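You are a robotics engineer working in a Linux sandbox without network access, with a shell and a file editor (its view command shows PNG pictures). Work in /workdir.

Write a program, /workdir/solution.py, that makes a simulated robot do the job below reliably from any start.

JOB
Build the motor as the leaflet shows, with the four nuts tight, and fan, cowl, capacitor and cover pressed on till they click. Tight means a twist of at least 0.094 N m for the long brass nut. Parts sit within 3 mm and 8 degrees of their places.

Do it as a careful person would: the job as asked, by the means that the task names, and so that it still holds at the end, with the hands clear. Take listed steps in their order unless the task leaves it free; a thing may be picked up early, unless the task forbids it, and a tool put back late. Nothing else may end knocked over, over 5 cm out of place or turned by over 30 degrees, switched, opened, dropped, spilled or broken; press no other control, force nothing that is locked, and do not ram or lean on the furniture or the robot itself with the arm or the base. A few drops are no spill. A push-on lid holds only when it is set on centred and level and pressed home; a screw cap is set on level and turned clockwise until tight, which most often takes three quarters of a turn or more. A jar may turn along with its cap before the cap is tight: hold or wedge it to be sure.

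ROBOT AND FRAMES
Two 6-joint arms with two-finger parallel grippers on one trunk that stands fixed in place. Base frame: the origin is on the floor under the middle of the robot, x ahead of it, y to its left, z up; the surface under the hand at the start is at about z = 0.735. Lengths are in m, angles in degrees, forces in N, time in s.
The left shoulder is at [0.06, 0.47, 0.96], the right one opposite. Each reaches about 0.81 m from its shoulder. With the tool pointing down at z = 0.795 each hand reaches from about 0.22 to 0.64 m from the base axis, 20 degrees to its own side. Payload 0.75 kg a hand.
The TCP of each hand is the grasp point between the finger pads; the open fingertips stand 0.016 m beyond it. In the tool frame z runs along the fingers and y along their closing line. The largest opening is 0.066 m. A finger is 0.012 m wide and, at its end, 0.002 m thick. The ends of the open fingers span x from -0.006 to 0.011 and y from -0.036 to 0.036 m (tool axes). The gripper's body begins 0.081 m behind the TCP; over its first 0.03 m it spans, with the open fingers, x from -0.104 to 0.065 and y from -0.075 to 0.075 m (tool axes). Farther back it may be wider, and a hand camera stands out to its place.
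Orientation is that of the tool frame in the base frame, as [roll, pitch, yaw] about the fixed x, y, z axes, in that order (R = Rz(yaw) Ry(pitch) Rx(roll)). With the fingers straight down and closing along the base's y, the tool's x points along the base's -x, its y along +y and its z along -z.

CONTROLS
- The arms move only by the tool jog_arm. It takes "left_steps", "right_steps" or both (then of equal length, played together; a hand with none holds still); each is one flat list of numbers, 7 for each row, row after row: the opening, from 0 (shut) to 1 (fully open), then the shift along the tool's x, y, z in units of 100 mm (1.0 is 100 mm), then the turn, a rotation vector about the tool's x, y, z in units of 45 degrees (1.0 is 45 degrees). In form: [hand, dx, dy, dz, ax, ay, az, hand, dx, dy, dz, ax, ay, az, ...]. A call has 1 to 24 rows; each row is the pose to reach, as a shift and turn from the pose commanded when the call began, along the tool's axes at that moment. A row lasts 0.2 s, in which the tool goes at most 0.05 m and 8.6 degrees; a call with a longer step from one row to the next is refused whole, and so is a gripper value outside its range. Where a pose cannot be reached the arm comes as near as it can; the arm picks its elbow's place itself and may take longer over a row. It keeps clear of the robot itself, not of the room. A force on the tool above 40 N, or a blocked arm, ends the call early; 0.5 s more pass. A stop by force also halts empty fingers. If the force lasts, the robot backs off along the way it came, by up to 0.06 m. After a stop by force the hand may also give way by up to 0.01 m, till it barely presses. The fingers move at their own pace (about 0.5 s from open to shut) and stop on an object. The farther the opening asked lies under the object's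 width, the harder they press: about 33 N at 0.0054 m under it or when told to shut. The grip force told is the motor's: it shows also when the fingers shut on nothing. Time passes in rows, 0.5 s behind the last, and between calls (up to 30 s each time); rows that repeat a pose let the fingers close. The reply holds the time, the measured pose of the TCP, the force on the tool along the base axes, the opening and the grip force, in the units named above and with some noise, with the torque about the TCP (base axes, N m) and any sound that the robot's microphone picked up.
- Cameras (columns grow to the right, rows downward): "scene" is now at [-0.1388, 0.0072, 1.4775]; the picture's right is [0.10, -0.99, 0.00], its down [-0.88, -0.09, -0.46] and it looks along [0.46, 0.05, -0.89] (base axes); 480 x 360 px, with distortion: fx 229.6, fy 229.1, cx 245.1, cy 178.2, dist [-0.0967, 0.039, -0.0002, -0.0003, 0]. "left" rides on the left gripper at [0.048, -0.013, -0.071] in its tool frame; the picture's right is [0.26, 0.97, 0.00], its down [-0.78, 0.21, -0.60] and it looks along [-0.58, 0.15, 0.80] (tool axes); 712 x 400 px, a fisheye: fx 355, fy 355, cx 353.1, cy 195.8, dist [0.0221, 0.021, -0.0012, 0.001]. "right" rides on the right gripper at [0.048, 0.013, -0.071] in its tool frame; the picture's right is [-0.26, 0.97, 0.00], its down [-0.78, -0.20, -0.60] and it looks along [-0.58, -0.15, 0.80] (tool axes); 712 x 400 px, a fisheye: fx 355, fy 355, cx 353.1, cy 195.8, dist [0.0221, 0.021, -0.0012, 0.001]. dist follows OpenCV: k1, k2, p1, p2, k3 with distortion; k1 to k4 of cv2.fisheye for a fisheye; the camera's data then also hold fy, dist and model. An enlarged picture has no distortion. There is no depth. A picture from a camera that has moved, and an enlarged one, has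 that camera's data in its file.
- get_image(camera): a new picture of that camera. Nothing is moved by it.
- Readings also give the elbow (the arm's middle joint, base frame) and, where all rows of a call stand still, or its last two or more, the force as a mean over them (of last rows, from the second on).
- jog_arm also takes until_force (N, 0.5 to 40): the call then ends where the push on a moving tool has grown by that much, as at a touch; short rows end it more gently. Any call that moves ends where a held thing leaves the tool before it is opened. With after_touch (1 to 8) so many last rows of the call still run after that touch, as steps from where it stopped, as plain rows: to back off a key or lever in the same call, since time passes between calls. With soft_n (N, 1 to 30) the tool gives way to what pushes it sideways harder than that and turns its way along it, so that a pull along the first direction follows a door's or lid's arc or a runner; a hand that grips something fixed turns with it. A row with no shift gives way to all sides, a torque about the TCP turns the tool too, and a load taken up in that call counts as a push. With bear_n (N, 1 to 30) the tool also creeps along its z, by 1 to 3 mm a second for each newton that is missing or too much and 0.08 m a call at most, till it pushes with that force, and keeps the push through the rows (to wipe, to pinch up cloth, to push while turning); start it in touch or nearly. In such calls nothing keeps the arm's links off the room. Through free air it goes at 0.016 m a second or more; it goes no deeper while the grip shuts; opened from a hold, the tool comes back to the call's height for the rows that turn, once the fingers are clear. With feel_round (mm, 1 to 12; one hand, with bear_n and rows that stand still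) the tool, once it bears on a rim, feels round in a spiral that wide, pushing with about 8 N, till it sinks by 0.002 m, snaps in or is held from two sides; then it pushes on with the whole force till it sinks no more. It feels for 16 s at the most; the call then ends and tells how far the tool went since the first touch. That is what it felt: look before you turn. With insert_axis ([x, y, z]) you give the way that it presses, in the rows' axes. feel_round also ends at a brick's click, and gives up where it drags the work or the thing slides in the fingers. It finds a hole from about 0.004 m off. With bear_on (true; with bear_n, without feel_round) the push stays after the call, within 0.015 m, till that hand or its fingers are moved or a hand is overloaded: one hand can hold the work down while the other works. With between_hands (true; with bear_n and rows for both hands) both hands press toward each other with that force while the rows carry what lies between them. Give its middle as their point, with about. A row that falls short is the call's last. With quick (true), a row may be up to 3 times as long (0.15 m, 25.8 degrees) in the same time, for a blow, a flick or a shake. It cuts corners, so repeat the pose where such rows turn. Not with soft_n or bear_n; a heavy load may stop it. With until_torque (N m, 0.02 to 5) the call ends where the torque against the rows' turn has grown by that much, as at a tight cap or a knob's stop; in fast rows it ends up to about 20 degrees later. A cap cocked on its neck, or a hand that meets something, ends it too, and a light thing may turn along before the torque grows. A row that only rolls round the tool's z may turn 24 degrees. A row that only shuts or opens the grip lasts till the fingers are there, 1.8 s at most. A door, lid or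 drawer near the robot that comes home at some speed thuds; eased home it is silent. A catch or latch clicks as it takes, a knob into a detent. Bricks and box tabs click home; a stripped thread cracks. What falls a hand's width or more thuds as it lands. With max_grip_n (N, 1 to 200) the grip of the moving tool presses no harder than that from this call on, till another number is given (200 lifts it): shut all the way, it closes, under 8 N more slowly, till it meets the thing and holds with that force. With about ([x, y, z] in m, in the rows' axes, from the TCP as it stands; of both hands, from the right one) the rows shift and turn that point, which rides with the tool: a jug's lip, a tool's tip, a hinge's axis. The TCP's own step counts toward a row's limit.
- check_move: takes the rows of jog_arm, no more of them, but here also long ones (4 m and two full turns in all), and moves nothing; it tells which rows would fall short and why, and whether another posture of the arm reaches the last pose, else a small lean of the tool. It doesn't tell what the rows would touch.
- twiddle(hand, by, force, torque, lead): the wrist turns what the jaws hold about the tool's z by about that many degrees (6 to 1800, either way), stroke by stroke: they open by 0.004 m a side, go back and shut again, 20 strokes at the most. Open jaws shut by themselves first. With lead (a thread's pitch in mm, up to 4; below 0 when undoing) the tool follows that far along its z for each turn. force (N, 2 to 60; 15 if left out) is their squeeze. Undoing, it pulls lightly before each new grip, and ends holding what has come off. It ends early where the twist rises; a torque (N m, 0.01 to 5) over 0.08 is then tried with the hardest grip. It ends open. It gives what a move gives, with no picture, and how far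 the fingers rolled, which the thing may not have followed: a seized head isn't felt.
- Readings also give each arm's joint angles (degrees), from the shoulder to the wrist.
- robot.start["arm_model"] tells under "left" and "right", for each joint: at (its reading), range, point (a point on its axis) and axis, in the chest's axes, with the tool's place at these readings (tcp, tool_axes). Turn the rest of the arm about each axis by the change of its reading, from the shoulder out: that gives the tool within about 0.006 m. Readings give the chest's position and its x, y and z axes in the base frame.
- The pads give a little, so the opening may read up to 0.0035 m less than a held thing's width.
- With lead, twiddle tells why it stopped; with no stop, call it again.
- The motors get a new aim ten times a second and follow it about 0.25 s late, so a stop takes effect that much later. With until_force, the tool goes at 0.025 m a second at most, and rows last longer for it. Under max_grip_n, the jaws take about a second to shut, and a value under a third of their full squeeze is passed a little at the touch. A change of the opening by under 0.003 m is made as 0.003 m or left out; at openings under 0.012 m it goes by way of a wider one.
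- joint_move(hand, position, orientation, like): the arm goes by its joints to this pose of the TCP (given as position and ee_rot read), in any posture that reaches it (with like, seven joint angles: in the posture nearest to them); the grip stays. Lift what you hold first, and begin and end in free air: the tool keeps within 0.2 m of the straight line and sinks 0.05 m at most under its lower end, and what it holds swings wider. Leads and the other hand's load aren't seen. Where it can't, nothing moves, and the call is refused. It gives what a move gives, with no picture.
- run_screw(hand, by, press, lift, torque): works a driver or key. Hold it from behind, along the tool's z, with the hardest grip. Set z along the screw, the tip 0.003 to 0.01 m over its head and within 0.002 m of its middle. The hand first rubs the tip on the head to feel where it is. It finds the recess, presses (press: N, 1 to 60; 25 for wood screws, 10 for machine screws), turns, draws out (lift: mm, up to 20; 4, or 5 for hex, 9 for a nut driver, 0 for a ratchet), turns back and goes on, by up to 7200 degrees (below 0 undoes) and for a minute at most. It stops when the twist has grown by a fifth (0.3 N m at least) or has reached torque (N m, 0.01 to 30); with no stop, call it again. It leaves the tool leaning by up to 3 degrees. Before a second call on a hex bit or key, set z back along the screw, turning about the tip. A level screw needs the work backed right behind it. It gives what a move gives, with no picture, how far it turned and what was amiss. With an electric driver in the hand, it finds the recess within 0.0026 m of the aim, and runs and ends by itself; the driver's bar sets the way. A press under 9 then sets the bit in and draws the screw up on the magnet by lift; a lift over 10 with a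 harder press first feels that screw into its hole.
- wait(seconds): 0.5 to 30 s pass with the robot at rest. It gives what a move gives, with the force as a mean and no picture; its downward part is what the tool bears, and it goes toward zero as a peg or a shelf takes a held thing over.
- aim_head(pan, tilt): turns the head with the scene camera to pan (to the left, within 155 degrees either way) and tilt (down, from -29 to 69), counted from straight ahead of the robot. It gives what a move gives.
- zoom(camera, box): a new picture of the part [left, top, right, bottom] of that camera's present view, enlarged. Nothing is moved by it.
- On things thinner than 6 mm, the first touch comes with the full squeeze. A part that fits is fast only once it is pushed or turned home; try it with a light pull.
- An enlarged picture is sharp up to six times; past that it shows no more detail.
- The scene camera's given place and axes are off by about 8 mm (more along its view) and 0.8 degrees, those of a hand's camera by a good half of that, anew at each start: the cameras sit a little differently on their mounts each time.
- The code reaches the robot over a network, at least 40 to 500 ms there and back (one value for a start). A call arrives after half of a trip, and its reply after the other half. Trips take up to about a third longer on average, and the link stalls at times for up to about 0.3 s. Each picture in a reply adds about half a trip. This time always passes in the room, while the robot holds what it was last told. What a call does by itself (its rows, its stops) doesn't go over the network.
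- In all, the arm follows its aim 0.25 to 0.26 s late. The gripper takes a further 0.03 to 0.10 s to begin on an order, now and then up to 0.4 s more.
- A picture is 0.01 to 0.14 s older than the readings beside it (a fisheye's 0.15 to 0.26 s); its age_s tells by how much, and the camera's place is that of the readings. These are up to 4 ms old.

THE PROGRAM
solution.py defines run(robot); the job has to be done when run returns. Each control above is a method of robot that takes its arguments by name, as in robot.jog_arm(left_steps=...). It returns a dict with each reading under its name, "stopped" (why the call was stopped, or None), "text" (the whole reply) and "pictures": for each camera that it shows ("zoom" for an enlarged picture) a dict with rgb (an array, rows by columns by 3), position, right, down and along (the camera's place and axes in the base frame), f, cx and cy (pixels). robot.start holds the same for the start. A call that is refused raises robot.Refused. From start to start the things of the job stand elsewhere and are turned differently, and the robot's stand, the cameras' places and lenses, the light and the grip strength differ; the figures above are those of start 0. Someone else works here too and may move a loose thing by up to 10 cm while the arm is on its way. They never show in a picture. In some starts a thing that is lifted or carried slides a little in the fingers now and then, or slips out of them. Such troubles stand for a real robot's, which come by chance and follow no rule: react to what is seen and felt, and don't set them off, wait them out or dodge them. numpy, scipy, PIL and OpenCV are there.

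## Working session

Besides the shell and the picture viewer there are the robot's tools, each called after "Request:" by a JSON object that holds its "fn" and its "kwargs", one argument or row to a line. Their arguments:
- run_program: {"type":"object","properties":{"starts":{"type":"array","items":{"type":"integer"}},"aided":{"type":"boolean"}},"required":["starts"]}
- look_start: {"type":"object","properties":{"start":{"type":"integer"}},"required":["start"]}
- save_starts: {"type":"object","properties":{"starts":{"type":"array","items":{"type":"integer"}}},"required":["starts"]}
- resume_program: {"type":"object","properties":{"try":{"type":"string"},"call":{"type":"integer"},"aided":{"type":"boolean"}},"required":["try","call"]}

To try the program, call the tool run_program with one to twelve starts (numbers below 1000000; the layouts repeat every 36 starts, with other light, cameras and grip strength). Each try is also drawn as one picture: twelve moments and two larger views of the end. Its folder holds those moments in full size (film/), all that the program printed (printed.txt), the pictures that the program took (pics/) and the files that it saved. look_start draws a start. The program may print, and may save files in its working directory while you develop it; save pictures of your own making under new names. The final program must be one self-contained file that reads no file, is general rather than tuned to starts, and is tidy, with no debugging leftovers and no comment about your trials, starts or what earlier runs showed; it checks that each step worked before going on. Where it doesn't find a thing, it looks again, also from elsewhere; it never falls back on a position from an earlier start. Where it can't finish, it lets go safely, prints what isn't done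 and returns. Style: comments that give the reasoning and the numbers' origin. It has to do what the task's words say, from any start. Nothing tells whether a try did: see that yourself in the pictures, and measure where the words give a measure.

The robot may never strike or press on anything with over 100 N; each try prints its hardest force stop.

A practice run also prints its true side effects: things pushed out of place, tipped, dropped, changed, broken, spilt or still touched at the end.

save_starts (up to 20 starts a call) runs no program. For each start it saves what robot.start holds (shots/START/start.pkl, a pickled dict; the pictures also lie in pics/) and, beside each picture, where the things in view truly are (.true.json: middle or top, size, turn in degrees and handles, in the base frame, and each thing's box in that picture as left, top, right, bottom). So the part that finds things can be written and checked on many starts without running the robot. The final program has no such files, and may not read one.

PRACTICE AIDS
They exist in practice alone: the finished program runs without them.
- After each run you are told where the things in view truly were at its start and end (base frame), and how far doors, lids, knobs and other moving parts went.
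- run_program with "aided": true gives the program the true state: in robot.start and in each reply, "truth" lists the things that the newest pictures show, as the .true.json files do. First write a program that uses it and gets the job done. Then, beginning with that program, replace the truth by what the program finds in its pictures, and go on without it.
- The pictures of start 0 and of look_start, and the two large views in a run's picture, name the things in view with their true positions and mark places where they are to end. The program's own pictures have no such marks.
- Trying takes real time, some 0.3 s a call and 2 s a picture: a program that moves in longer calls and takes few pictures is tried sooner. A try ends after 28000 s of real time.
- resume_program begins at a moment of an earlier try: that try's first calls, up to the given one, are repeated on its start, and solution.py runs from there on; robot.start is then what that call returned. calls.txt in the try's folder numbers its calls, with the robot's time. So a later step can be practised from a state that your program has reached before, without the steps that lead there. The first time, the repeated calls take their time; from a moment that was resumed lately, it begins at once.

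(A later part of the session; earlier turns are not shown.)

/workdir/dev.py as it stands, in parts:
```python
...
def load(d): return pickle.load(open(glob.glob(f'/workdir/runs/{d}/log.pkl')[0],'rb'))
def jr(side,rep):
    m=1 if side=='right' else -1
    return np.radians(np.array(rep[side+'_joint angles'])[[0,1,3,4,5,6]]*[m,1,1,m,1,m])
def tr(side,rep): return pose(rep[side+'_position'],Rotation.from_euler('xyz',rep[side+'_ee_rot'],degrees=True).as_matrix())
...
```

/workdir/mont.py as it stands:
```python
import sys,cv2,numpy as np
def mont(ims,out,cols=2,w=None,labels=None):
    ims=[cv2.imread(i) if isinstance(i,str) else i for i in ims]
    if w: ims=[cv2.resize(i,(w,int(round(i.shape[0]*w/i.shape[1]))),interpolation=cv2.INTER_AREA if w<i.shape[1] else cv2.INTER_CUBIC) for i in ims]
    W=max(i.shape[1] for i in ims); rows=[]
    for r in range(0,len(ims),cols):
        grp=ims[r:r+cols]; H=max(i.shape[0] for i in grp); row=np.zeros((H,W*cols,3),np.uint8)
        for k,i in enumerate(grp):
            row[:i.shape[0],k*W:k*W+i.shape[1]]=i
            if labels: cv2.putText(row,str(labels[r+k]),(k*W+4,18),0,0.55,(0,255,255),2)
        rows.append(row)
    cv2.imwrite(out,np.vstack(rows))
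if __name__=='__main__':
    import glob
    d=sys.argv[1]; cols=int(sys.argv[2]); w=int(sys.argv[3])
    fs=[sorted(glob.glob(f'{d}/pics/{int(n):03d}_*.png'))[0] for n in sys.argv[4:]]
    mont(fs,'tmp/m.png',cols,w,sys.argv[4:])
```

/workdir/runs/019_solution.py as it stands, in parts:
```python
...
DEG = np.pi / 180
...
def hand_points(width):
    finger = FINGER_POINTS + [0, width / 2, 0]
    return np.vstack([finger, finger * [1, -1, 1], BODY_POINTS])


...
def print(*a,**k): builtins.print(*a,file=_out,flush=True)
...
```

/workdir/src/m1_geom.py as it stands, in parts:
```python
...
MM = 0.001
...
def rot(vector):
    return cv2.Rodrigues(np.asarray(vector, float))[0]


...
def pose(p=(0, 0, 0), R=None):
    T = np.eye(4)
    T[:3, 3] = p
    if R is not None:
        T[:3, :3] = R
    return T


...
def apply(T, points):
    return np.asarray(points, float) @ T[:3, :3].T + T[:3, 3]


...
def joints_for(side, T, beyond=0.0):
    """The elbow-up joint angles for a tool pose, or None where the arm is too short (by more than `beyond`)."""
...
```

```bash
cd /workdir && cat pr.sh; ls runs/019_start36; for s in 36 37 38 39 40 41 42 43 9 11 17 18; do echo "--- $s"; grep -E "=====|trying again|Not done|FAILED" runs/019_start$s/out.txt | cut -c1-110 | awk '{printf "%s | ", $0} END {print ""}' | sed 's/; trying again//g; s/=====/#/g' | cut -c1-1300; done
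```

```text
#!/bin/bash
# pr.sh RUN_START : printed text without noise
f=$(ls -d /workdir/runs/$1 | tail -1); if [ -f $f/out.txt ]; then cat $f/out.txt; else cat $f/printed.txt; fi | grep -v "stops so far\|joints allow\|it has an f\|align\|^cal \|fingers 0\|fingers 1" | cut -c1-${2:-150}
calls.txt
film
film.png
log.pkl
out.txt
pics
printed.txt
solution.py
--- 36
# wave spring t=178 call 90 | # lower bearing t=233 call 120 | # stator t=292 call 152 | # rotor t=350 call 185 | # upper bearing t=409 call 223 | FAILED upper bearing Trouble('the left arm was stopped: out of reach') | # top end shield t=545 call 290 | # washers t=609 call 326 | # nuts t=927 call 502 | FAILED nuts Trouble('the left arm was stopped: out of reach') | # slinger ring t=1039 call 576 | FAILED slinger ring Trouble('the left arm was stopped: out of reach') | # fan t=1071 call 609 | # cowl t=1154 call 656 | # cover t=1236 call 705 | # capacitor t=1320 call 753 | 
--- 37
# wave spring t=116 call 74 | # lower bearing t=176 call 105 | # stator t=247 call 140 | # rotor t=305 call 177 | # upper bearing t=362 call 216 | # top end shield t=418 call 255 | # washers t=476 call 293 | # nuts t=742 call 456 | # slinger ring t=2391 call 1192 | # fan t=2457 call 1233 | # cowl t=2558 call 1288 | # cover t=2639 call 1341 | # capacitor t=2866 call 1434 | FAILED capacitor Trouble('the capacitor is not where it was') | 
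--- 38
# wave spring t=173 call 96 | # lower bearing t=219 call 124 | FAILED lower bearing Trouble('no bearing is to be seen') | # stator t=475 call 240 | # rotor t=519 call 273 | # upper bearing t=766 call 384 | # top end shield t=846 call 439 | # washers t=968 call 508 | FAILED washers Trouble('the fingers missed the washer') | # nuts t=1671 call 870 | # slinger ring t=3235 call 1761 | FAILED slinger ring Trouble('no slinger ring is to be seen') | # fan t=3409 call 1859 | 
--- 39
# wave spring t=151 call 82 | # lower bearing t=211 call 112 | # stator t=272 call 147 | # rotor t=358 call 186 | # upper bearing t=432 call 233 | # top end shield t=570 call 312 | # washers t=624 call 348 | # nuts t=891 call 506 | FAILED nuts Trouble('the nut is not where it was') | # slinger ring t=1881 call 959 | FAILED slinger ring Trouble('no slinger ring is to be seen') | # fan t=2141 call 1067 | # cowl t=2258 call 1127 | # cover t=2346 call 1180 | # capacitor t=2428 call 1232 | 
--- 40
# wave spring t=128 call 82 | # lower bearing t=171 call 111 | # stator t=407 call 231 | # rotor t=504 call 272 | # upper bearing t=573 call 322 | FAILED upper bearing Trouble('no bearing is to be seen') | # top end shield t=823 call 433 | # washers t=875 call 468 | # nuts t=1487 call 798 | FAILED nuts Trouble('the nut does not go in') | # slinger ring t=2429 call 1500 | FAILED slinger ring Trouble('no slinger ring is to be seen') | # fan t=2603 call 1586 | # cowl t=2712 call 1662 | # cover t=2793 call 1718 | # capacitor t=2886 call 1775 | 
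--- 41
# wave spring t=216 call 93 | # lower bearing t=295 call 131 | FAILED lower bearing Trouble('the fingers missed the bearing') | # stator t=868 call 318 | # rotor t=923 call 349 | # upper bearing t=1291 call 482 | FAILED upper bearing Trouble('no bearing is to be seen') | # top end shield t=1942 call 738 | # washers t=2022 call 773 | FAILED washers Trouble('the washer is not where it was') | # nuts t=2700 call 1012 | 
--- 42
# wave spring t=140 call 82 | # lower bearing t=205 call 119 | # stator t=298 call 161 | FAILED stator Trouble('no stator is to be had') | # cover t=533 call 244 | # capacitor t=640 call 316 | 
--- 43
# wave spring t=170 call 82 | # lower bearing t=255 call 125 | FAILED lower bearing Trouble('no bearing is to be seen') | # stator t=516 call 224 | # rotor t=692 call 304 | # upper bearing t=1016 call 426 | FAILED upper bearing Trouble('the bearing is not where it was') | # top end shield t=1656 call 675 | # washers t=1769 call 725 | 
--- 9
# wave spring t=150 call 82 | # lower bearing t=215 call 121 | # stator t=546 call 244 | # rotor t=638 call 283 | # upper bearing t=728 call 347 | FAILED upper bearing Trouble('no bearing is to be seen') | # top end shield t=1086 call 480 | # washers t=1223 call 546 | FAILED washers Trouble('no washer is to be had') | # nuts t=2285 call 1006 | FAILED nuts Trouble('the nut does not go in') | # slinger ring t=3270 call 1641 | FAILED slinger ring Trouble('no slinger ring is to be seen') | # fan t=3478 call 1743 | 
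--- 11
# wave spring t=169 call 85 | # lower bearing t=262 call 137 | FAILED lower bearing Trouble('no bearing is to be seen') | # stator t=576 call 244 | # rotor t=628 call 276 | # upper bearing t=956 call 398 | # top end shield t=1569 call 676 | # washers t=1984 call 851 | FAILED washers Trouble('the fingers missed the washer') | # nuts t=2688 call 1148 | FAILED nuts Trouble('the nut has shifted in the fingers') | # slinger ring t=3456 call 1503 | 
--- 17
# wave spring t=184 call 90 | # lower bearing t=258 call 137 | FAILED lower bearing Trouble('the fingers missed the bearing') | # stator t=696 call 314 | # rotor t=892 call 418 | FAILED rotor Trouble('no rotor is to be seen') | # cover t=1845 call 686 | # capacitor t=1961 call 760 | 
--- 18
# wave spring t=151 call 82 | # lower bearing t=244 call 131 | FAILED lower bearing Trouble('the bearing is stuck short of its place') | # stator t=684 call 332 | # rotor t=761 call 372 | FAILED rotor Trouble('the rotor has shifted in the fingers') | # cover t=1220 call 590 | # capacitor t=1292 call 635 | 
```

```bash
cd /workdir && awk '/===== upper bearing/,/===== top end/' runs/019_start36/out.txt | grep -v "align\|sink" | cut -c1-200 | head -50; sed -n 255,292p runs/019_start36/calls.txt | cut -c1-160
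```

```text
===== upper bearing t=409 call 223
  t=409 no bearing is to be seen
  search bearing [-125.  220.   10.]
  search bearing [ 227.56 -186.16   -8.04]
  search patch of the bench [ 80. 330.   0.]
  search patch of the bench [-100.  330.    0.]
  search patch of the bench [-100.  110.    0.]
  search patch of the bench [ 80. 110.   0.]
  search patch of the bench [-100. -110.    0.]
  search patch of the bench [  80. -110.    0.]
  search patch of the bench [-100. -330.    0.]
  search patch of the bench [  80. -330.    0.]
survey: missing ['slinger ring'] [('cowl', [52, -161, 0], 0), ('cover', [-70, -184, 0], 1), ('top e', [-168, 49, 0], 0), ('fan', [153, -257, 0], 0), ('capac', [-81, -104, 0], 0), ('nut', [-80, 185, 0]
   ! jog_arm {'left hand out of reach, approached as far as the arm can': "row 8 (row 8: the arm would meet the robot's body; short by 0.015 m and 2.0 degrees)"}
  t=519 the left arm was stopped: out of reach
   ! jog_arm {'left hand out of reach, approached as far as the arm can': "row 8 (row 8: the arm would meet the robot's body; short by 0.016 m and 2.0 degrees)"}
  t=530 the left arm was stopped: out of reach
   ! jog_arm {'left hand out of reach, approached as far as the arm can': "row 8 (row 8: the arm would meet the robot's body; short by 0.017 m and 3.0 degrees)"}
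  t=541 the left arm was stopped: out of reach
FAILED upper bearing Trouble('the left arm was stopped: out of reach')
Traceback (most recent call last):
  File "solution.py", line 2616, in main
    for goal in goals: m.persist(lambda attempt: m.put_in(goal,attempt))
                       ~~~~~~~~~^^^^^^^^^^^^^^^^^^^^^^^^^^^^^^^^^^^^^^^^
  File "solution.py", line 2604, in persist
    raise last
  File "solution.py", line 2600, in persist
    if attempt % 2 == 0 or not any(arm.load for arm in self.arms): self.survey()
                                                                   ~~~~~~~~~~~^^
  File "solution.py", line 1923, in survey
    self.search_at(target)
    ~~~~~~~~~~~~~~^^^^^^^^
  File "solution.py", line 1937, in search_at
    self.move(arm, q)
    ~~~~~~~~~^^^^^^^^
  File "solution.py", line 1878, in move
    arm.swing(via, hold=2 * (via is vias[-1]))
    ~~~~~~~~~^^^^^^^^^^^^^^^^^^^^^^^^^^^^^^^^^
  File "solution.py", line 814, in swing
    self.follow([start + (q - start) * share for share in eased(rows)], hold)
    ~~~~~~~~~~~^^^^^^^^^^^^^^^^^^^^^^^^^^^^^^^^^^^^^^^^^^^^^^^^^^^^^^^^^^^^^^
  File "solution.py", line 796, in follow
    self.drive(aims + aims[-1:] * hold)
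    ~~~~~~~~~~^^^^^^^^^^^^^^^^^^^^^^^^^
  File "solution.py", line 770, in drive
    raise Trouble(f"the {self.side} arm was stopped: {stop}")
<run_path>.Trouble: the left arm was stopped: out of reach

===== top end shield t=545 call 290
255 488.2 s jog_arm
256 490.1 s jog_arm
257 490.4 s zoom
258 492.0 s jog_arm
259 494.5 s jog_arm
260 496.0 s jog_arm
261 496.2 s zoom
262 498.9 s jog_arm
263 499.1 s zoom
264 516.6 s jog_arm
265 518.9 s jog_arm
266 521.7 s jog_arm
267 522.6 s joint_move
268 522.8 s zoom
269 523.1 s zoom
270 523.4 s zoom
271 523.8 s zoom
272 524.1 s zoom
273 524.3 s zoom
274 524.7 s zoom
275 525.0 s zoom
276 530.2 s jog_arm
277 533.0 s jog_arm
278 534.0 s joint_move
279 534.2 s zoom
280 534.5 s zoom
281 534.8 s zoom
282 535.1 s zoom
283 535.4 s zoom
284 535.8 s zoom
285 536.0 s zoom
286 536.4 s zoom
287 541.3 s jog_arm
288 544.2 s jog_arm
289 545.1 s joint_move
290 553.0 s jog_arm
291 555.1 s jog_arm
292 555.3 s zoom
```

```bash
cd /workdir && cat jl.py dev.py devlog.py exp11.py build.py | head -220
```

```text
"""python3 jl.py RUN side i0 i1: joints per call"""
from dev import *
log,notes=load(sys.argv[1]); side=sys.argv[2]
class L: pass
a=Arm.__new__(Arm); a.side=side; a.load=None
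for i in range(int(sys.argv[3]),min(len(log),int(sys.argv[4])+1)):
    m,k,r=log[i]
    if side+'_position' not in r or m in('zoom','get_image'): continue
    q=jr(side,r); q2=joints_for(side,tr(side,r))
    print(i,m[:4],len(k.get(side+'_steps',[]))//7,'t%.0f'%r['time_s'],np.round(q/DEG,1),r[side+'_position'],r[side+'_contact_force'],'sag %.2f'%(a.sag(q2,4.3)[1]/DEG) if q2 is not None else None,(r.get('stopped') or '')[:50])
import glob,pickle,json,sys,time
from mont import mont
for f in sorted(glob.glob('/workdir/src/m[0-9]_*.py')): exec(compile(open(f).read(),f,'exec'))
np.set_printoptions(precision=2,suppress=True,linewidth=200)
from scipy.optimize import least_squares
def load(d): return pickle.load(open(glob.glob(f'/workdir/runs/{d}/log.pkl')[0],'rb'))
def jr(side,rep):
    m=1 if side=='right' else -1
    return np.radians(np.array(rep[side+'_joint angles'])[[0,1,3,4,5,6]]*[m,1,1,m,1,m])
def tr(side,rep): return pose(rep[side+'_position'],Rotation.from_euler('xyz',rep[side+'_ee_rot'],degrees=True).as_matrix())
def paint(view,items,s=1,gamma=1.0):
    im=cv2.resize(view.rgb[:,:,::-1],None,fx=s,fy=s,interpolation=cv2.INTER_CUBIC)
    if gamma!=1: im=(255*(im/255.)**gamma).astype(np.uint8)
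    cols=[(0,255,0),(0,0,255),(255,255,0),(255,0,255),(0,255,255)]
    for k,(shape,T) in enumerate(items):
        for u,v in view.outline(shape,T)[1]: cv2.circle(im,(int(round(((u+.5)*s-.5)*16)),int(round(((v+.5)*s-.5)*16))),14,cols[k%5],-1,cv2.LINE_AA,4)
    return im
def d6(d): return f"{d[:3]*1000} {np.degrees(d[3:])}"
def bundle(items,make,D,reaches,spread,fixed=(),verbose=True):
    """items: list of dict(view,T,key,arg); poses shared by key; make(D,arg)->Shape. Joint fit of dims and poses."""
    keys=[k for k in D if k not in fixed]; D=dict(D); pk=sorted(set(i['key'] for i in items),key=str); T0={i['key']:i['T'] for i in items}; T=dict(T0)
    for reach in reaches:
        A=[];B=[];W=[];S=[]
        for it in items:
            v=it['view']; X=T[it['key']]; sh=make(D,it.get('arg')); eye=apply(inverse(X),v.camera[:3,3])
            P0,tg=sh.outline(eye); P=apply(X,P0); uv=v.project(P); ok=~sh.hides(P0,eye,0.1*MM)&v.contains(uv)&~v.blocked(P)
            if ok.sum()<6: continue
            P=P[ok]; uv=uv[ok]; al=unit(v.project(P+1e-4*tg[ok]@X[:3,:3].T)-uv); n=np.c_[al[:,1],-al[:,0]]
            sc=v.pixels_per_metre(P.mean(0)); off,st=v.edges_near(uv,n,max(2,reach*sc))
            pull=np.column_stack([((v.project(P+d)-uv)*n).sum(1)/1e-4 for d in 1e-4*np.eye(3)])/sc
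            J=np.zeros((len(P),len(keys)+6*len(pk))); j=len(keys)+6*pk.index(it['key']); J[:,j:j+6]=np.c_[pull,np.cross(P-X[:3,3],pull)]
            for j,k in enumerate(keys):
                J[:,j]=((apply(X,make({**D,k:D[k]+0.01},it.get('arg')).outline(eye)[0])[ok]-P)*pull).sum(1)/0.01/MM
            A.append(J);B.append(off/sc);W.append(np.clip((st-.1)/.4,0,1)*it.get('w',1));S.append(np.full(len(P),max(reach/3,.6/sc)))
        A,B,W,S=map(np.concatenate,(A,B,W,S)); x=np.zeros(A.shape[1])
        K=np.r_[np.full(len(keys),1/(3*MM)**2),np.tile(1/np.square(spread),len(pk))]; x0=np.r_[np.zeros(len(keys)),np.concatenate([difference(T[k],T0[k]) for k in pk])]
        for _ in range(5):
            w=W/(1+((B-A@x)/S)**2)**2/(0.4*MM)**2; H=A.T*w@A+np.diag(K); x=np.linalg.solve(H,A.T@(w*B)-K*x0)
        for j,k in enumerate(keys): D[k]+=x[j]/MM
        for j,k in enumerate(pk): T[k]=nudged(T[k],x[len(keys)+6*j:][:6])
    sd=np.sqrt(np.diag(np.linalg.inv(H)))/MM
    if verbose: print('med res mm',np.median(np.abs(B-A@x)[W>.5])/MM,{k:f'{D[k]:.2f}~{sd[j]:.2f}' for j,k in enumerate(keys)})
    return D,T
class Pic(dict):
    def __missing__(s,k):
        if k=='rgb': return cv2.imread(s['file'])[:,:,::-1].copy()
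        raise KeyError(k)
def load2(d):
    d=glob.glob(f'/workdir/runs/{d}')[-1]; log,notes=pickle.load(open(d+'/log.pkl','rb'))
    fs=[f for f in sorted(glob.glob(d+'/pics/*.png'),key=lambda f:int(f.split('/')[-1].split('_')[0]))]
    n=sum(len(r.get('pictures') or {}) for m,k,r in log[1:]); fs=fs[len(fs)-n:]; i=0
    for m,k,r in log[1:]:
        for c in (r.get('pictures') or {}): r['pictures'][c]=Pic(r['pictures'][c],file=fs[i]); i+=1
    return log,notes
def noted_view(log,note):
    i,tag,k=note; v=View(list(log[i][2]['pictures'].values())[0],k['camera']); v.tool=k.get('tool')
    if 'width' in k: v.blockers=[(hand_solids(k['width']),k['tool'])]
    return v
def state(run,name):
    import base64,zlib,io
    log,notes=load(run); k=[n for n in notes if n[1]=='checkpoint' and n[2]['name']==name][-1]
    class U(pickle.Unpickler):
        def persistent_load(s,p): return None if p[0]=='robot' else globals()[p[1]] if p[0]=='g' else np.zeros(p[1],p[2]) if p[0]=='z' else pickle.loads(p[1])
    return U(io.BytesIO(zlib.decompress(base64.b64decode(k[2]['state'])))).load(),log,notes
def restored(run,k):
    """A Mechanic in the state that replay.py froze."""
    S=pickle.load(open(f'/workdir/tmp/{run}_states.pkl','rb'))[k]; log,notes=load2(run); KK={k.name:k for k in KIT}
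    class Rb:
        start=log[0][2]
        def note(s,*a,**k): pass
    m=object.__new__(Mechanic); m.link=Link(Rb()); m.arms=[Arm(m.link,s) for s in ('left','right')]
    m.link.readings=[r for _,_,r in log[:S['i']+1] if 'left_position' in r][-1]
    m.bench=Bench(S['stand']); m.bench.base[:]=S['base']
    for n,T,f in S['parts']: p=Part(KK[n],T); p.fitted=f; m.bench.parts.append(p)
    for a,s in zip(m.arms,S['arms']):
        a.geometry=Geometry(a.side,s['stand']); a.geometry._set(s['numbers']); a.eye,a.given_eye,a.aim,a.opening,a.held=s['eye'],s['given_eye'],s['aim'],s['opening'],s['held']
        if s['load'] is not None:
            a.load=m.bench.parts[s['load']]; g=object.__new__(Grasp); g.__dict__.update(s['grasp']); a.plan=Plan(0,a.load,None,a,g)
    m.eyes=[]; m.sought=[]; m.doubted=set(); m.looked_from={}
    return m,S,log,notes
import pickle, time, traceback, os, base64, zlib
np.set_printoptions(precision=2, suppress=True, linewidth=200)
def d6(d): return f"{d[:3]*1000} {np.degrees(d[3:])}"
class Log:
    def __init__(s, robot): s.r=robot; s.log=[('start',{},robot.start)]; s.start=robot.start; s.Refused=robot.Refused; s.notes=[]; s.truth={}
    def __getattr__(s, n):
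        def f(**k):
            t0=time.time(); rep=getattr(s.r,n)(**k); keep=dict(rep); keep['real']=time.time()-t0
            if rep.get('pictures'): keep['pictures']={c:{a:b for a,b in p.items() if a!='rgb'} for c,p in rep['pictures'].items()}
            s.log.append((n,k,keep)); return rep
        return f
    def note(s, tag, **k): s.notes.append((len(s.log)-1,tag,k))
    def save(s): pickle.dump((s.log,s.notes),open('log.pkl','wb'))
def _globals_by_id(): return {id(v):k for k,v in globals().items() if isinstance(v,(Kind,Shape,Goal,type)) or callable(v)}
def freeze(obj):
    import io; names=_globals_by_id()
    class P(pickle.Pickler):
        def persistent_id(s,o):
            if isinstance(o,Log): return ('robot',)
            if isinstance(o,(Kind,Shape)) and id(o) in names: return ('g',names[id(o)])
            if isinstance(o,type) and o.__module__==Kind.__module__: return ('g',o.__name__)
            if isinstance(o,np.ndarray) and o.ndim==3 and o.size>50000: return ('z',o.shape,str(o.dtype))
            if isinstance(o,dict) and 'truth' in o: return ('d',pickle.dumps({k:v for k,v in o.items() if k not in('truth','pictures')}))
        def reducer_override(s,o):
            if type(o).__module__==Kind.__module__ and not isinstance(o,type): return (object.__new__,(type(o),),o.__dict__)
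            return NotImplemented
    b=io.BytesIO(); P(b,2).dump(obj); return base64.b64encode(zlib.compress(b.getvalue())).decode()
def thaw(text,robot):
    import io
    class U(pickle.Unpickler):
        def persistent_load(s,p): return robot if p[0]=='robot' else globals()[p[1]] if p[0]=='g' else np.zeros(p[1],p[2]) if p[0]=='z' else pickle.loads(p[1])
    return U(io.BytesIO(zlib.decompress(base64.b64decode(text)))).load()
def checkpoint(robot,name,obj):
    robot.wait(seconds=0.5); robot.note('checkpoint',name=name,state=freeze(obj)); robot.save()
def run(robot):
    t0=time.time(); c0=time.process_time(); robot=Log(robot)
    try: main(robot)
    except Exception: print(traceback.format_exc()); say(traceback.format_exc()[-300:])
    robot.save(); say('calls',len(robot.log),'real %.0f cpu %.0f'%(time.time()-t0,time.process_time()-c0))
import builtins
_out=open('out.txt','w')
def print(*a,**k): builtins.print(*a,file=_out,flush=True)
def say(*a): print(*a); builtins.print(*a)

def describe(pl):
    T=pl.tool(0)
    return (f"{pl.part.kind.name} {pl.arm.side} lean {pl.grasp.lean/DEG:.0f} head {np.degrees(np.arctan2(-T[0,1],T[1,1])):.0f} cost {pl.cost:.1f}"+(f" drag {pl.drag/MM}" if pl.drag is not None and pl.drag.any() else '')
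            +' above'*pl.from_above+(f" -> spot {pl.goal.at/MM} lying {pl.goal.lying} tilt {tilt_of(pl.R)/DEG:.0f}" if isinstance(pl.goal,Spot) else '')+(' ahead %.1f'%(pl.grasp.style[2]/MM) if pl.grasp.style[2] else ''))
class Stop(BaseException): pass
def main(robot):
    cap=globals().get('CAP',2000); nuts=globals().get('NUTS','place'); tries=globals().get('TRIES',4)
    call=Link.call
    def capped(self,control,**k):
        if self.readings['time_s']>cap: raise Stop()
        return call(self,control,**k)
    Link.call=capped
    def persist(self, work):
        for attempt in range(tries):
            try:
                if attempt:
                    self.free_hands()
                    if attempt % 2 == 0 or not any(arm.load for arm in self.arms): self.survey()
                return work(attempt)
            except Trouble as trouble:
                say(f"  t={self.link.readings['time_s']:.0f} {trouble}"); last=trouble
        raise last
    Fitter.persist=persist
    done=[]
    try:
        m=Mechanic(robot); steps=leaflet(m.bench.base); broken=False
        m.persist(lambda attempt: attempt or m.survey())
        for name,goals in steps:
            if broken and name not in ('cover','capacitor'): continue
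            print('=====',name,'t=%.0f call %d'%(m.link.readings['time_s'],len(robot.log))); robot.note('step',name=name)
            try:
                if goals[0].kind is NUT and nuts=='full': m.fit_nuts(goals)
                else:
                    for goal in goals: m.persist(lambda attempt: m.put_in(goal,attempt))
                done.append('%s %.0f'%(name.split()[-1][:4],m.link.readings['time_s']))
            except Exception as e:
                say('FAILED',name,repr(e)); print(traceback.format_exc()); broken=broken or name in ('stator','rotor','top end shield')
                try: m.stand_down()
                except Exception as e: say('stand_down',repr(e)); print(traceback.format_exc())
            robot.save()
        m.stand_down()
    except Stop: say('time cap')
    finally: say(', '.join(done))
"""python3 build.py [exp.py ...] [RUN:checkpoint]: concatenates src modules (+ dev logging, an experiment, a saved state) into solution.py"""
import glob,sys,pickle,re
t='\n\n\n'.join(open(f).read().strip('\n') for f in sorted(glob.glob('/workdir/src/m[0-9]_*.py')))+'\n'
if len(sys.argv)>1:
    t+='\n\n'+open('/workdir/devlog.py').read()+'\nSTATE=None\n'
    for f in sys.argv[1:]:
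        if ':' in f:
            run,name=f.split(':'); d=glob.glob(f'/workdir/runs/{run}*')[-1]; log,notes=pickle.load(open(d+'/log.pkl','rb'))
            i,_,k=[n for n in notes if n[1]=='checkpoint' and n[2]['name']==name][-1]
            L=[l for l in open(d+'/calls.txt') if re.match(r'\s*\d',l)]; off=len(L)-(len(log)-1)
            print(d.split('/')[-1],'log index',i,'time',log[i][2]['time_s'],'->',L[i+off-1][:100].strip())
            t+=f"\nSTATE={k['state']!r}\n"
        elif '=' in f: t+='\n'+f+'\n'
        else: t+='\n\n'+open(f).read()
open('/workdir/solution.py','w').write(t); compile(t,'s','exec'); print(len(t.split('\n')),'lines')
```

```bash
cd /workdir && python3 jl.py 019_start36 left 255 268; cat > tmp/a1.py <<'E'
from dev import *
import re
for s in (36,37,38,39,40,41,42,43,9,11,17,18):
    log,notes=load(f'019_start{s}')
    for i,(m,k,r) in enumerate(log):
        t=r.get('text','')
        st=r.get('stopped')
        odd=[ (kk,v) for kk,v in r.items() if 'out of reach' in kk]
        if st or odd:
            side='left' if 'left_steps' in k else 'right'
            print(s,i,side,'t%.0f'%r['time_s'],np.round(jr(side,r)/DEG),r[side+'_position'],(st or '')[:70],odd[0][1][:90] if odd else '')
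E
python3 - < tmp/a1.py | cut -c1-230
```

```text
255 jog_ 0 t488 [  0.3 -15.7 106.4  -0.   88.9   0.1] [0.3376, 0.471, 1.0612] [2.2, -0.4, 0.9] sag 0.93 
256 jog_ 0 t490 [  0.3 -15.7 106.4  -0.   88.9   0.1] [0.3375, 0.471, 1.0612] [1.1, -0.2, -0.5] sag 0.93 
258 jog_ 0 t492 [  0.3 -15.7 106.4  -0.   88.9   0.1] [0.3374, 0.4711, 1.0612] [1.2, 0.1, -0.1] sag 0.93 
259 jog_ 0 t494 [  0.3 -15.7 106.5  -0.   88.9   0.1] [0.3373, 0.4711, 1.0612] [1.3, 0.6, 0.8] sag 0.93 
260 jog_ 0 t496 [  0.3 -15.7 106.5  -0.   88.9   0.1] [0.3372, 0.4711, 1.0612] [1.5, 0.2, 0.7] sag 0.93 
262 jog_ 0 t499 [  0.3 -15.8 106.5  -0.   88.9   0.1] [0.3371, 0.4712, 1.0612] [0.8, 0.0, -0.1] sag 0.93 
264 jog_ 0 t517 [  0.3 -15.8 106.5  -0.   88.9  -0. ] [0.3368, 0.4713, 1.0614] [0.6, -0.2, -0.8] sag 0.93 
265 jog_ 11 t519 [ 28.6 -28.  146.7  -1.4  82.2   1.3] [0.1537, 0.5154, 0.9223] [0.6, 0.4, -0.6] sag 0.33 
266 jog_ 10 t522 [ -0.3 -15.4 106.4   0.2  88.9  -0.3] [0.3383, 0.4691, 1.06] [-2.3, 1.2, -2.5] sag 0.94 
267 join 0 t523 [ -0.4 -14.8 106.3   0.2  89.   -0.3] [0.3391, 0.469, 1.0576] [-0.7, -0.3, 0.9] sag 0.95 
36 265 left t519 [ 29. -28. 147.  -1.  82.   1.] [0.1537, 0.5154, 0.9223]  row 8 (row 8: the arm would meet the robot's body; short by 0.015 m and 2.0 degrees)
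36 276 left t530 [ 28. -28. 147.  -1.  82.   1.] [0.1548, 0.515, 0.9224]  row 8 (row 8: the arm would meet the robot's body; short by 0.016 m and 2.0 degrees)
36 287 left t541 [ 28. -28. 146.  -2.  82.   1.] [0.1552, 0.5151, 0.9231]  row 8 (row 8: the arm would meet the robot's body; short by 0.017 m and 3.0 degrees)
36 538 right t996 [ 64.  41.  53. -38.  84.  84.] [0.4075, -0.0262, 0.9639] stopped in row 21 (right hand): the arm was blocked; the commanded pos 
36 551 left t1013 [ 34. -27. 146.   1.  82.   1.] [0.1475, 0.5313, 0.9237]  row 9 (row 9: the arm would meet the robot's body; short by 0.013 m and 2.0 degrees)
36 562 left t1024 [ 28. -28. 147.  -2.  82.   1.] [0.1552, 0.5148, 0.9228]  row 8 (row 8: the arm would meet the robot's body; short by 0.017 m and 3.0 degrees)
36 573 left t1035 [ 28. -28. 147.  -1.  82.   1.] [0.1544, 0.5148, 0.9225]  row 8 (row 8: the arm would meet the robot's body; short by 0.016 m and 2.0 degrees)
36 584 left t1046 [ 28. -28. 147.  -1.  82.   1.] [0.1541, 0.5153, 0.9222]  row 8 (row 8: the arm would meet the robot's body; short by 0.015 m and 2.0 degrees)
36 595 left t1056 [ 28. -28. 146.  -2.  82.   1.] [0.1549, 0.5151, 0.9226]  row 8 (row 8: the arm would meet the robot's body; short by 0.017 m and 3.0 degrees)
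36 606 left t1067 [ 28. -28. 147.  -1.  82.   1.] [0.1544, 0.5149, 0.9222]  row 8 (row 8: the arm would meet the robot's body; short by 0.016 m and 2.0 degrees)
42 199 left t398 [ -5.  -8. 100.  -9.  84.  13.] [0.3875, 0.4126, 1.057] stopped in row 17 (left hand): the held thing left the tool; the comma 
43 908 right t2234 [ 49.  27. 123. -76.  37. 124.] [0.4092, -0.2456, 0.7914] stopped in row 4 (right hand): the held thing left the tool; the comma 
9 964 left t2183 [-41.  23. 123.  52.  17. 161.] [0.4057, 0.2303, 0.7883] stopped in row 3 (left hand): the held thing left the tool; the comman 
11 1158 left t2712 [-53.  16.  93.  -9.  63.  31.] [0.3107, 0.0924, 0.9428] stopped in row 5 (left hand): the held thing left the tool; the comman 
17 154 left t304 [-57.  53.  46. -13.  45.  24.] [0.4075, -0.1266, 0.8911] stopped in row 10 (left hand): the held thing left the tool; the comma 
17 320 left t708 [-14.  34.  78.   3.  51.   1.] [0.599, 0.3466, 0.8679] stopped in row 7 (left hand): the held thing left the tool; the comman 
17 782 right t2027 [60. 34. 86.  2. 44. -4.] [0.3211, -0.0099, 0.8332] stopped in row 2 (right hand): the held thing left the tool; the comma 
18 179 left t375 [  18.   14.  144.  -13.   41. -160.] [0.2393, 0.4983, 0.7704]  row 7 (row 7: the arm would meet the robot's body; short by 0.004 m and 0.0 degrees)
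```

```bash
cd /workdir && python3 jl.py 019_start36 right 526 541 | cut -c1-170; python3 jl.py 019_start36 left 526 541 | cut -c1-170;  awk '/===== nuts/,/===== slinger/' runs/019_start36/out.txt | grep -v "align\|sink" | cut -c1-220 | head -24; python3 - <<'E'
from dev import *
log,notes=load('019_start36'); print(log[538][2]['text'][:900])
E
```

```text
527 jog_ 0 t973 [ 30.   31.8  68.9  26.8  72.3 -76.1] [0.4774, -0.1302, 0.9501] [-1.8, -1.0, -0.2] sag 2.12 
528 jog_ 0 t974 [ 30.   31.8  68.9  26.8  72.3 -76.1] [0.4774, -0.1301, 0.95] [-1.7, -0.6, -0.9] sag 2.12 
529 jog_ 0 t976 [ 30.   31.8  68.9  26.8  72.3 -76.1] [0.4775, -0.1301, 0.95] [-2.8, -0.2, 0.2] sag 2.12 
530 wait 0 t977 [ 30.   31.8  68.9  26.8  72.3 -76.2] [0.4775, -0.13, 0.95] [-2.5, -1.6, 0.1] sag 2.12 
531 jog_ 0 t979 [ 30.   31.8  68.8  26.8  72.3 -76.2] [0.4775, -0.1299, 0.95] [-2.1, -0.9, -0.2] sag 2.12 
534 jog_ 0 t982 [ 30.   31.9  68.8  26.8  72.3 -76.2] [0.4776, -0.1298, 0.9499] [-1.5, -0.6, 0.6] sag 2.12 
535 jog_ 0 t985 [ 30.   31.9  68.8  26.8  72.3 -76.2] [0.4776, -0.1297, 0.9498] [-0.6, -0.9, 0.1] sag 2.12 
537 jog_ 20 t991 [  0.1 -15.1 106.1   0.1  89.    0. ] [0.3392, -0.4692, 1.0604] [3.0, 0.0, 1.5] sag 0.94 
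538 jog_ 24 t996 [ 64.5  41.4  53.2 -38.1  84.1  84.3] [0.4075, -0.0262, 0.9639] [-0.1, 9.3, -0.2] sag 2.26 stopped in row 21 (right hand): the arm was blocke
539 jog_ 0 t1000 [ 64.2  41.2  53.3 -38.1  84.4  84.1] [0.4091, -0.0293, 0.9649] [1.9, 5.2, -1.1] sag 2.26 
540 jog_ 0 t1001 [ 64.2  41.2  53.3 -38.1  84.4  84.1] [0.409, -0.0293, 0.9651] [1.9, 4.1, -0.2] sag 2.26 
541 jog_ 19 t1005 [ -1.7 -16.4 105.9   1.3  89.5  -1.4] [0.336, -0.4737, 1.0676] [2.7, 0.7, 1.0] sag 0.92 
527 jog_ 3 t973 [-45.3  40.5  57.7  -4.6  83.8  -2.8] [0.4215, 0.0816, 0.9074] [-0.6, -0.4, 1.9] sag 2.21 
528 jog_ 3 t974 [-45.3  40.6  57.9  -4.6  83.5  -2.8] [0.4213, 0.0818, 0.9059] [1.4, -1.2, 5.6] sag 2.21 
529 jog_ 1 t976 [-45.3  40.6  58.   -4.6  83.5  -2.8] [0.4213, 0.0818, 0.9055] [0.4, -0.4, 0.6] sag 2.21 
530 wait 0 t977 [-45.3  40.6  58.   -4.6  83.5  -2.8] [0.4213, 0.0819, 0.9052] [0.3, -0.2, 0.5] sag 2.21 
531 jog_ 6 t979 [-45.3  40.2  54.3  -4.6  87.9  -2.9] [0.4214, 0.0819, 0.9285] [0.7, 0.7, -1.8] sag 2.21 
534 jog_ 1 t982 [-45.3  40.1  54.2  -4.6  88.   -2.9] [0.4213, 0.0817, 0.93] [0.7, -0.9, -0.9] sag 2.21 
535 jog_ 8 t985 [-45.6  39.4  53.7  -3.8  88.5 -32.8] [0.4219, 0.0821, 0.9379] [1.5, -1.2, -1.4] sag 2.20 
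537 jog_ 0 t991 [-45.6  39.3  53.6  -3.8  88.6 -32.8] [0.4217, 0.0817, 0.94] [1.6, -0.7, -1.6] sag 2.20 
538 jog_ 0 t996 [-42.2  39.4  53.6  -2.7  89.5 -33. ] [0.4446, 0.1089, 0.9395] [13.0, -11.0, 2.2] sag 2.19 stopped in row 21 (right hand): the arm was blocke
539 jog_ 16 t1000 [  2.7 -12.8 102.7   2.2  90.6   0.7] [0.3493, 0.4914, 1.0669] [3.8, -0.1, 1.9] sag 1.00 
540 jog_ 1 t1001 [  2.9 -13.2 103.    2.1  90.3   0.9] [0.3484, 0.4921, 1.0672] [2.3, -0.7, 1.9] sag 1.00 
541 jog_ 0 t1005 [  3.  -13.3 103.1   2.1  90.3   0.9] [0.348, 0.4922, 1.0669] [2.3, 0.8, 0.1] sag 0.99 
===== nuts t=927 call 502
  plan t=927 nut left lean 0 head -45 cost 0.0
   locate [np.float64(0.81)] [-0.23 -0.1  -0.07] [-0.16  0.07  0.98] at [-80.2  185.01  -0.16] tilt 0.4
  plan t=938 nut left lean 0 head -45 cost 0.0
   grip [-0.69  1.12 -0.25] [-0.26  0.22  0.12] width 12.2 force 33.2
   measure 0.76 [ 1.28 -0.05 -1.38] [ 1.37  0.07 -0.14] at [-78.02 187.08  29.22] tilt 1.4
  carry nut left lean 0 head -45 cost 0.0
   track 0.58 [ 0.29  0.17 -0.09] [-0.19  0.08 -0.07] base [0. 0.]
   measure 0.65 [-0.93 -0.16  1.3 ] [-0.47 -0.07 -0.11] at [ 25.8   26.21 161.45] tilt 0.6
   measure 0.71 [ 0.05 -0.14  0.  ] [ 0.28  0.67 -0.6 ] at [ 27.6   28.28 132.89] tilt 1.2
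   measure 0.90 [-0.06 -0.55 -0.01] [ 0.34  0.12 15.95] at [ 27.94  27.45 127.39] tilt 0.4
  touch t=979 nut left lean 0 head -15 cost 0.1
   track 0.63 [ 0.22 -0.36  0.2 ] [-0.11  0.    0.16] base [0. 0.]
   ! jog_arm {'stopped in row 21 (right hand)': 'the arm was blocked; the commanded pose is now the measured one'}
  t=996 the right arm was stopped: stopped in row 21 (right hand): the arm was blocked; the commanded pose is now the measured one
   ! jog_arm {'left hand out of reach, approached as far as the arm can': "row 9 (row 9: the arm would meet the robot's body; short by 0.013 m and 2.0 degrees)"}
  t=1013 the left arm was stopped: out of reach
   ! jog_arm {'left hand out of reach, approached as far as the arm can': "row 8 (row 8: the arm would meet the robot's body; short by 0.017 m and 3.0 degrees)"}
  t=1024 the left arm was stopped: out of reach
   ! jog_arm {'left hand out of reach, approached as far as the arm can': "row 8 (row 8: the arm would meet the robot's body; short by 0.016 m and 2.0 degrees)"}
  t=1035 the left arm was stopped: out of reach
FAILED nuts Trouble('the left arm was stopped: out of reach')
Traceback (most recent call last):
  File "solution.py", line 2614, in main
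time_s: 995.5
left_position: [0.4446, 0.1089, 0.9395]
left_ee_rot: [-179.1, -3.5, 170.9]
left_contact_force: [13.0, -11.0, 2.2]
left_ft_torque: [1.03, 1.28, 1.28]
left_gripper_width: 0.0211
left_finger_force: 0.0
left_joint angles: [42.2, 39.4, 0.0, 53.6, 2.7, 89.5, 33.0]
left_elbow: [0.2349, 0.3111, 1.1539]
right_position: [0.4075, -0.0262, 0.9639]
right_ee_rot: [-175.7, 37.8, 165.3]
right_contact_force: [-0.1, 9.3, -0.2]
right_ft_torque: [-0.14, 0.07, 0.92]
right_gripper_width: 0.066
right_finger_force: 2.4
right_joint angles: [64.5, 41.4, 0.0, 53.2, -38.1, 84.1, 84.3]
right_elbow: [0.165, -0.2499, 1.146]
right joints allow a turn about the tool's z of: [90.0, -260.0]
chest position: [0.0004, -0.0002, 0.96]
chest axes: [[1.0, 0.0, -0.0005], [0.0, 1.0, 0.0002], [0.0005, -0.0002, 1.0]]
head pan, tilt: [0.0, 52.1]
stops so far: 1
stopped in row 21 (right hand): the arm was blocked; the co
```

```bash
cd /workdir && cat src/m1_geom.py | sed -n 60,128p; python3 - <<'E'
from dev import *
log,notes=load('019_start36')
rl=log[537][2]; ql=jr('left',rl); qr=jr('right',rl)
rows=np.array(log[538][1]['right_steps']).reshape(-1,7)
T0=tr('right',rl); TL=tr('left',rl)
HL=apply(TL,hand_points(0.021))
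for k,r in enumerate(rows):
    T=T0@pose(r[1:4]*0.1,rot(r[4:]*45*DEG))
    H=apply(T,hand_points(0.066)); d=np.sqrt(((H[::2,None]-HL[::2])**2).sum(-1)); i,j=np.unravel_index(d.argmin(),d.shape)
    if k>11: print(k+1,T[:3,3],np.round(joints_for('right',T)/DEG),'%.0f'%(d.min()/MM),hand_points(.066)[::2][i]/MM,hand_points(.021)[::2][j]/MM)
E
```

```text
def apply(T, points):
    return np.asarray(points, float) @ T[:3, :3].T + T[:3, 3]


def shifted(T, by):
    return pose(T[:3, 3] + by, T[:3, :3])


def nudged(T, step):
    """T shifted by step[:3] and turned about its own origin by step[3:], both in the outer axes."""
    return pose(T[:3, 3] + step[:3], rot(step[3:]) @ T[:3, :3])


def difference(A, B):
    """The step that nudges B into A."""
    return np.r_[A[:3, 3] - B[:3, 3], rot_vector(A[:3, :3] @ B[:3, :3].T)]


def blend(A, B, share):
    return nudged(A, share * difference(B, A))


def tilt_of(T):
    return np.arccos(np.clip(T[2, 2], -1, 1))


def yaw_of(T):
    return np.arctan2(T[1, 0] - T[0, 1], T[0, 0] + T[1, 1])


def tool_axes(heading, lean, over=False):
    """The tool leaning from straight down toward `heading`, its closing line level.

    With `over` it is rolled by half a turn, so that the hand camera looks from above.
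    """
    return rot_z(heading) @ rot_y(np.pi - lean) @ rot_z(np.pi * over)


# ---------------------------------------------------------------- the arm's kinematics
# Lengths as robot.start["arm_model"] gives them. The upper arm has a sideways offset, hence CRANK.

UPPER_ARM, FOREARM, WRIST_TO_TCP, CRANK = 0.30585, 0.300, 0.1997, 11.227 * DEG
SHOULDER = {"left": np.array([0.06, 0.47, 0.96]), "right": np.array([0.06, -0.47, 0.96])}


def forward(side, q):
    upper, fore = q[1] + CRANK, q[1] + q[2]
    wrist = SHOULDER[side] + rot_z(q[0]) @ [UPPER_ARM * np.sin(upper) + FOREARM * np.sin(fore), 0,
                                            UPPER_ARM * np.cos(upper) + FOREARM * np.cos(fore)]
    R = rot_z(q[0]) @ rot_y(fore) @ rot_z(q[3]) @ rot_y(q[4]) @ rot_z(q[5])
    return pose(wrist + WRIST_TO_TCP * R[:, 2], R)


def joints_for(side, T, beyond=0.0):
    """The elbow-up joint angles for a tool pose, or None where the arm is too short (by more than `beyond`)."""
    w = T[:3, 3] - WRIST_TO_TCP * T[:3, 2] - SHOULDER[side]
    if np.linalg.norm(w) > UPPER_ARM + FOREARM + beyond:
        return None
    c = np.clip((w @ w - UPPER_ARM ** 2 - FOREARM ** 2) / (2 * UPPER_ARM * FOREARM), -1, 1)
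    bend, waist = np.arccos(c), np.arctan2(w[1], w[0])
    upper = np.arctan2(np.hypot(w[0], w[1]), w[2]) - np.arctan2(FOREARM * np.sin(bend), UPPER_ARM + FOREARM * c)
    M = (rot_z(waist) @ rot_y(upper + bend)).T @ T[:3, :3]
    return np.array([waist, upper - CRANK, bend + CRANK, np.arctan2(M[1, 2], M[0, 2]),
                     np.arccos(np.clip(M[2, 2], -1, 1)), np.arctan2(M[2, 1], -M[2, 0])])


def jacobian(side, q):
    T = forward(side, q)
    return np.column_stack([difference(forward(side, q + d), T) / 1e-5 for d in 1e-5 * np.eye(6)])
13 [ 0.42 -0.11  1.01] [ 56.  27.  66. -27.  84.  62.] 37 [  5.6  75.  -81. ] [  22.4  -75.  -106. ]
14 [ 0.41 -0.09  1.  ] [ 58.  29.  64. -28.  84.  65.] 18 [  0.  75. -81.] [  28.  -75. -106.]
15 [ 0.4  -0.06  1.  ] [ 61.  31.  62. -30.  84.  68.] 8 [-26.21  63.07 -48.  ] [  5.6 -75.  -96. ]
16 [ 0.38 -0.04  0.99] [ 64.  33.  60. -31.  83.  72.] 1 [-16.16  59.57 -40.  ] [ 28.   -69.23 -81.  ]
17 [ 0.37 -0.02  0.99] [ 67.  35.  59. -32.  83.  74.] 12 [-21.53  46.02 -36.  ] [ 28.   -69.23 -81.  ]
18 [ 0.35 -0.    0.98] [ 69.  37.  57. -34.  83.  77.] 12 [-26.21  63.07 -48.  ] [ 65.   -23.   -83.86]
19 [0.33 0.03 0.97] [ 74.  40.  53. -36.  83.  83.] 31 [-21.53  46.02 -36.  ] [ 65.   -23.   -73.29]
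20 [0.3  0.05 0.96] [ 77.  43.  51. -38.  82.  87.] 52 [-94.5  14.4 -84. ] [  65.  -23. -105.]
21 [0.28 0.07 0.96] [ 80.  45.  49. -39.  82.  89.] 62 [-104.    14.4  -84. ] [  65.  -23. -105.]
22 [0.27 0.08 0.95] [ 82.  46.  48. -40.  82.  92.] 76 [-104.    14.4  -84. ] [  65.  -23. -105.]
23 [0.27 0.08 0.95] [ 82.  46.  48. -40.  82.  92.] 76 [-104.    14.4  -84. ] [  65.  -23. -105.]
24 [0.27 0.08 0.95] [ 82.  46.  48. -40.  82.  92.] 76 [-104.    14.4  -84. ] [  65.  -23. -105.]
```

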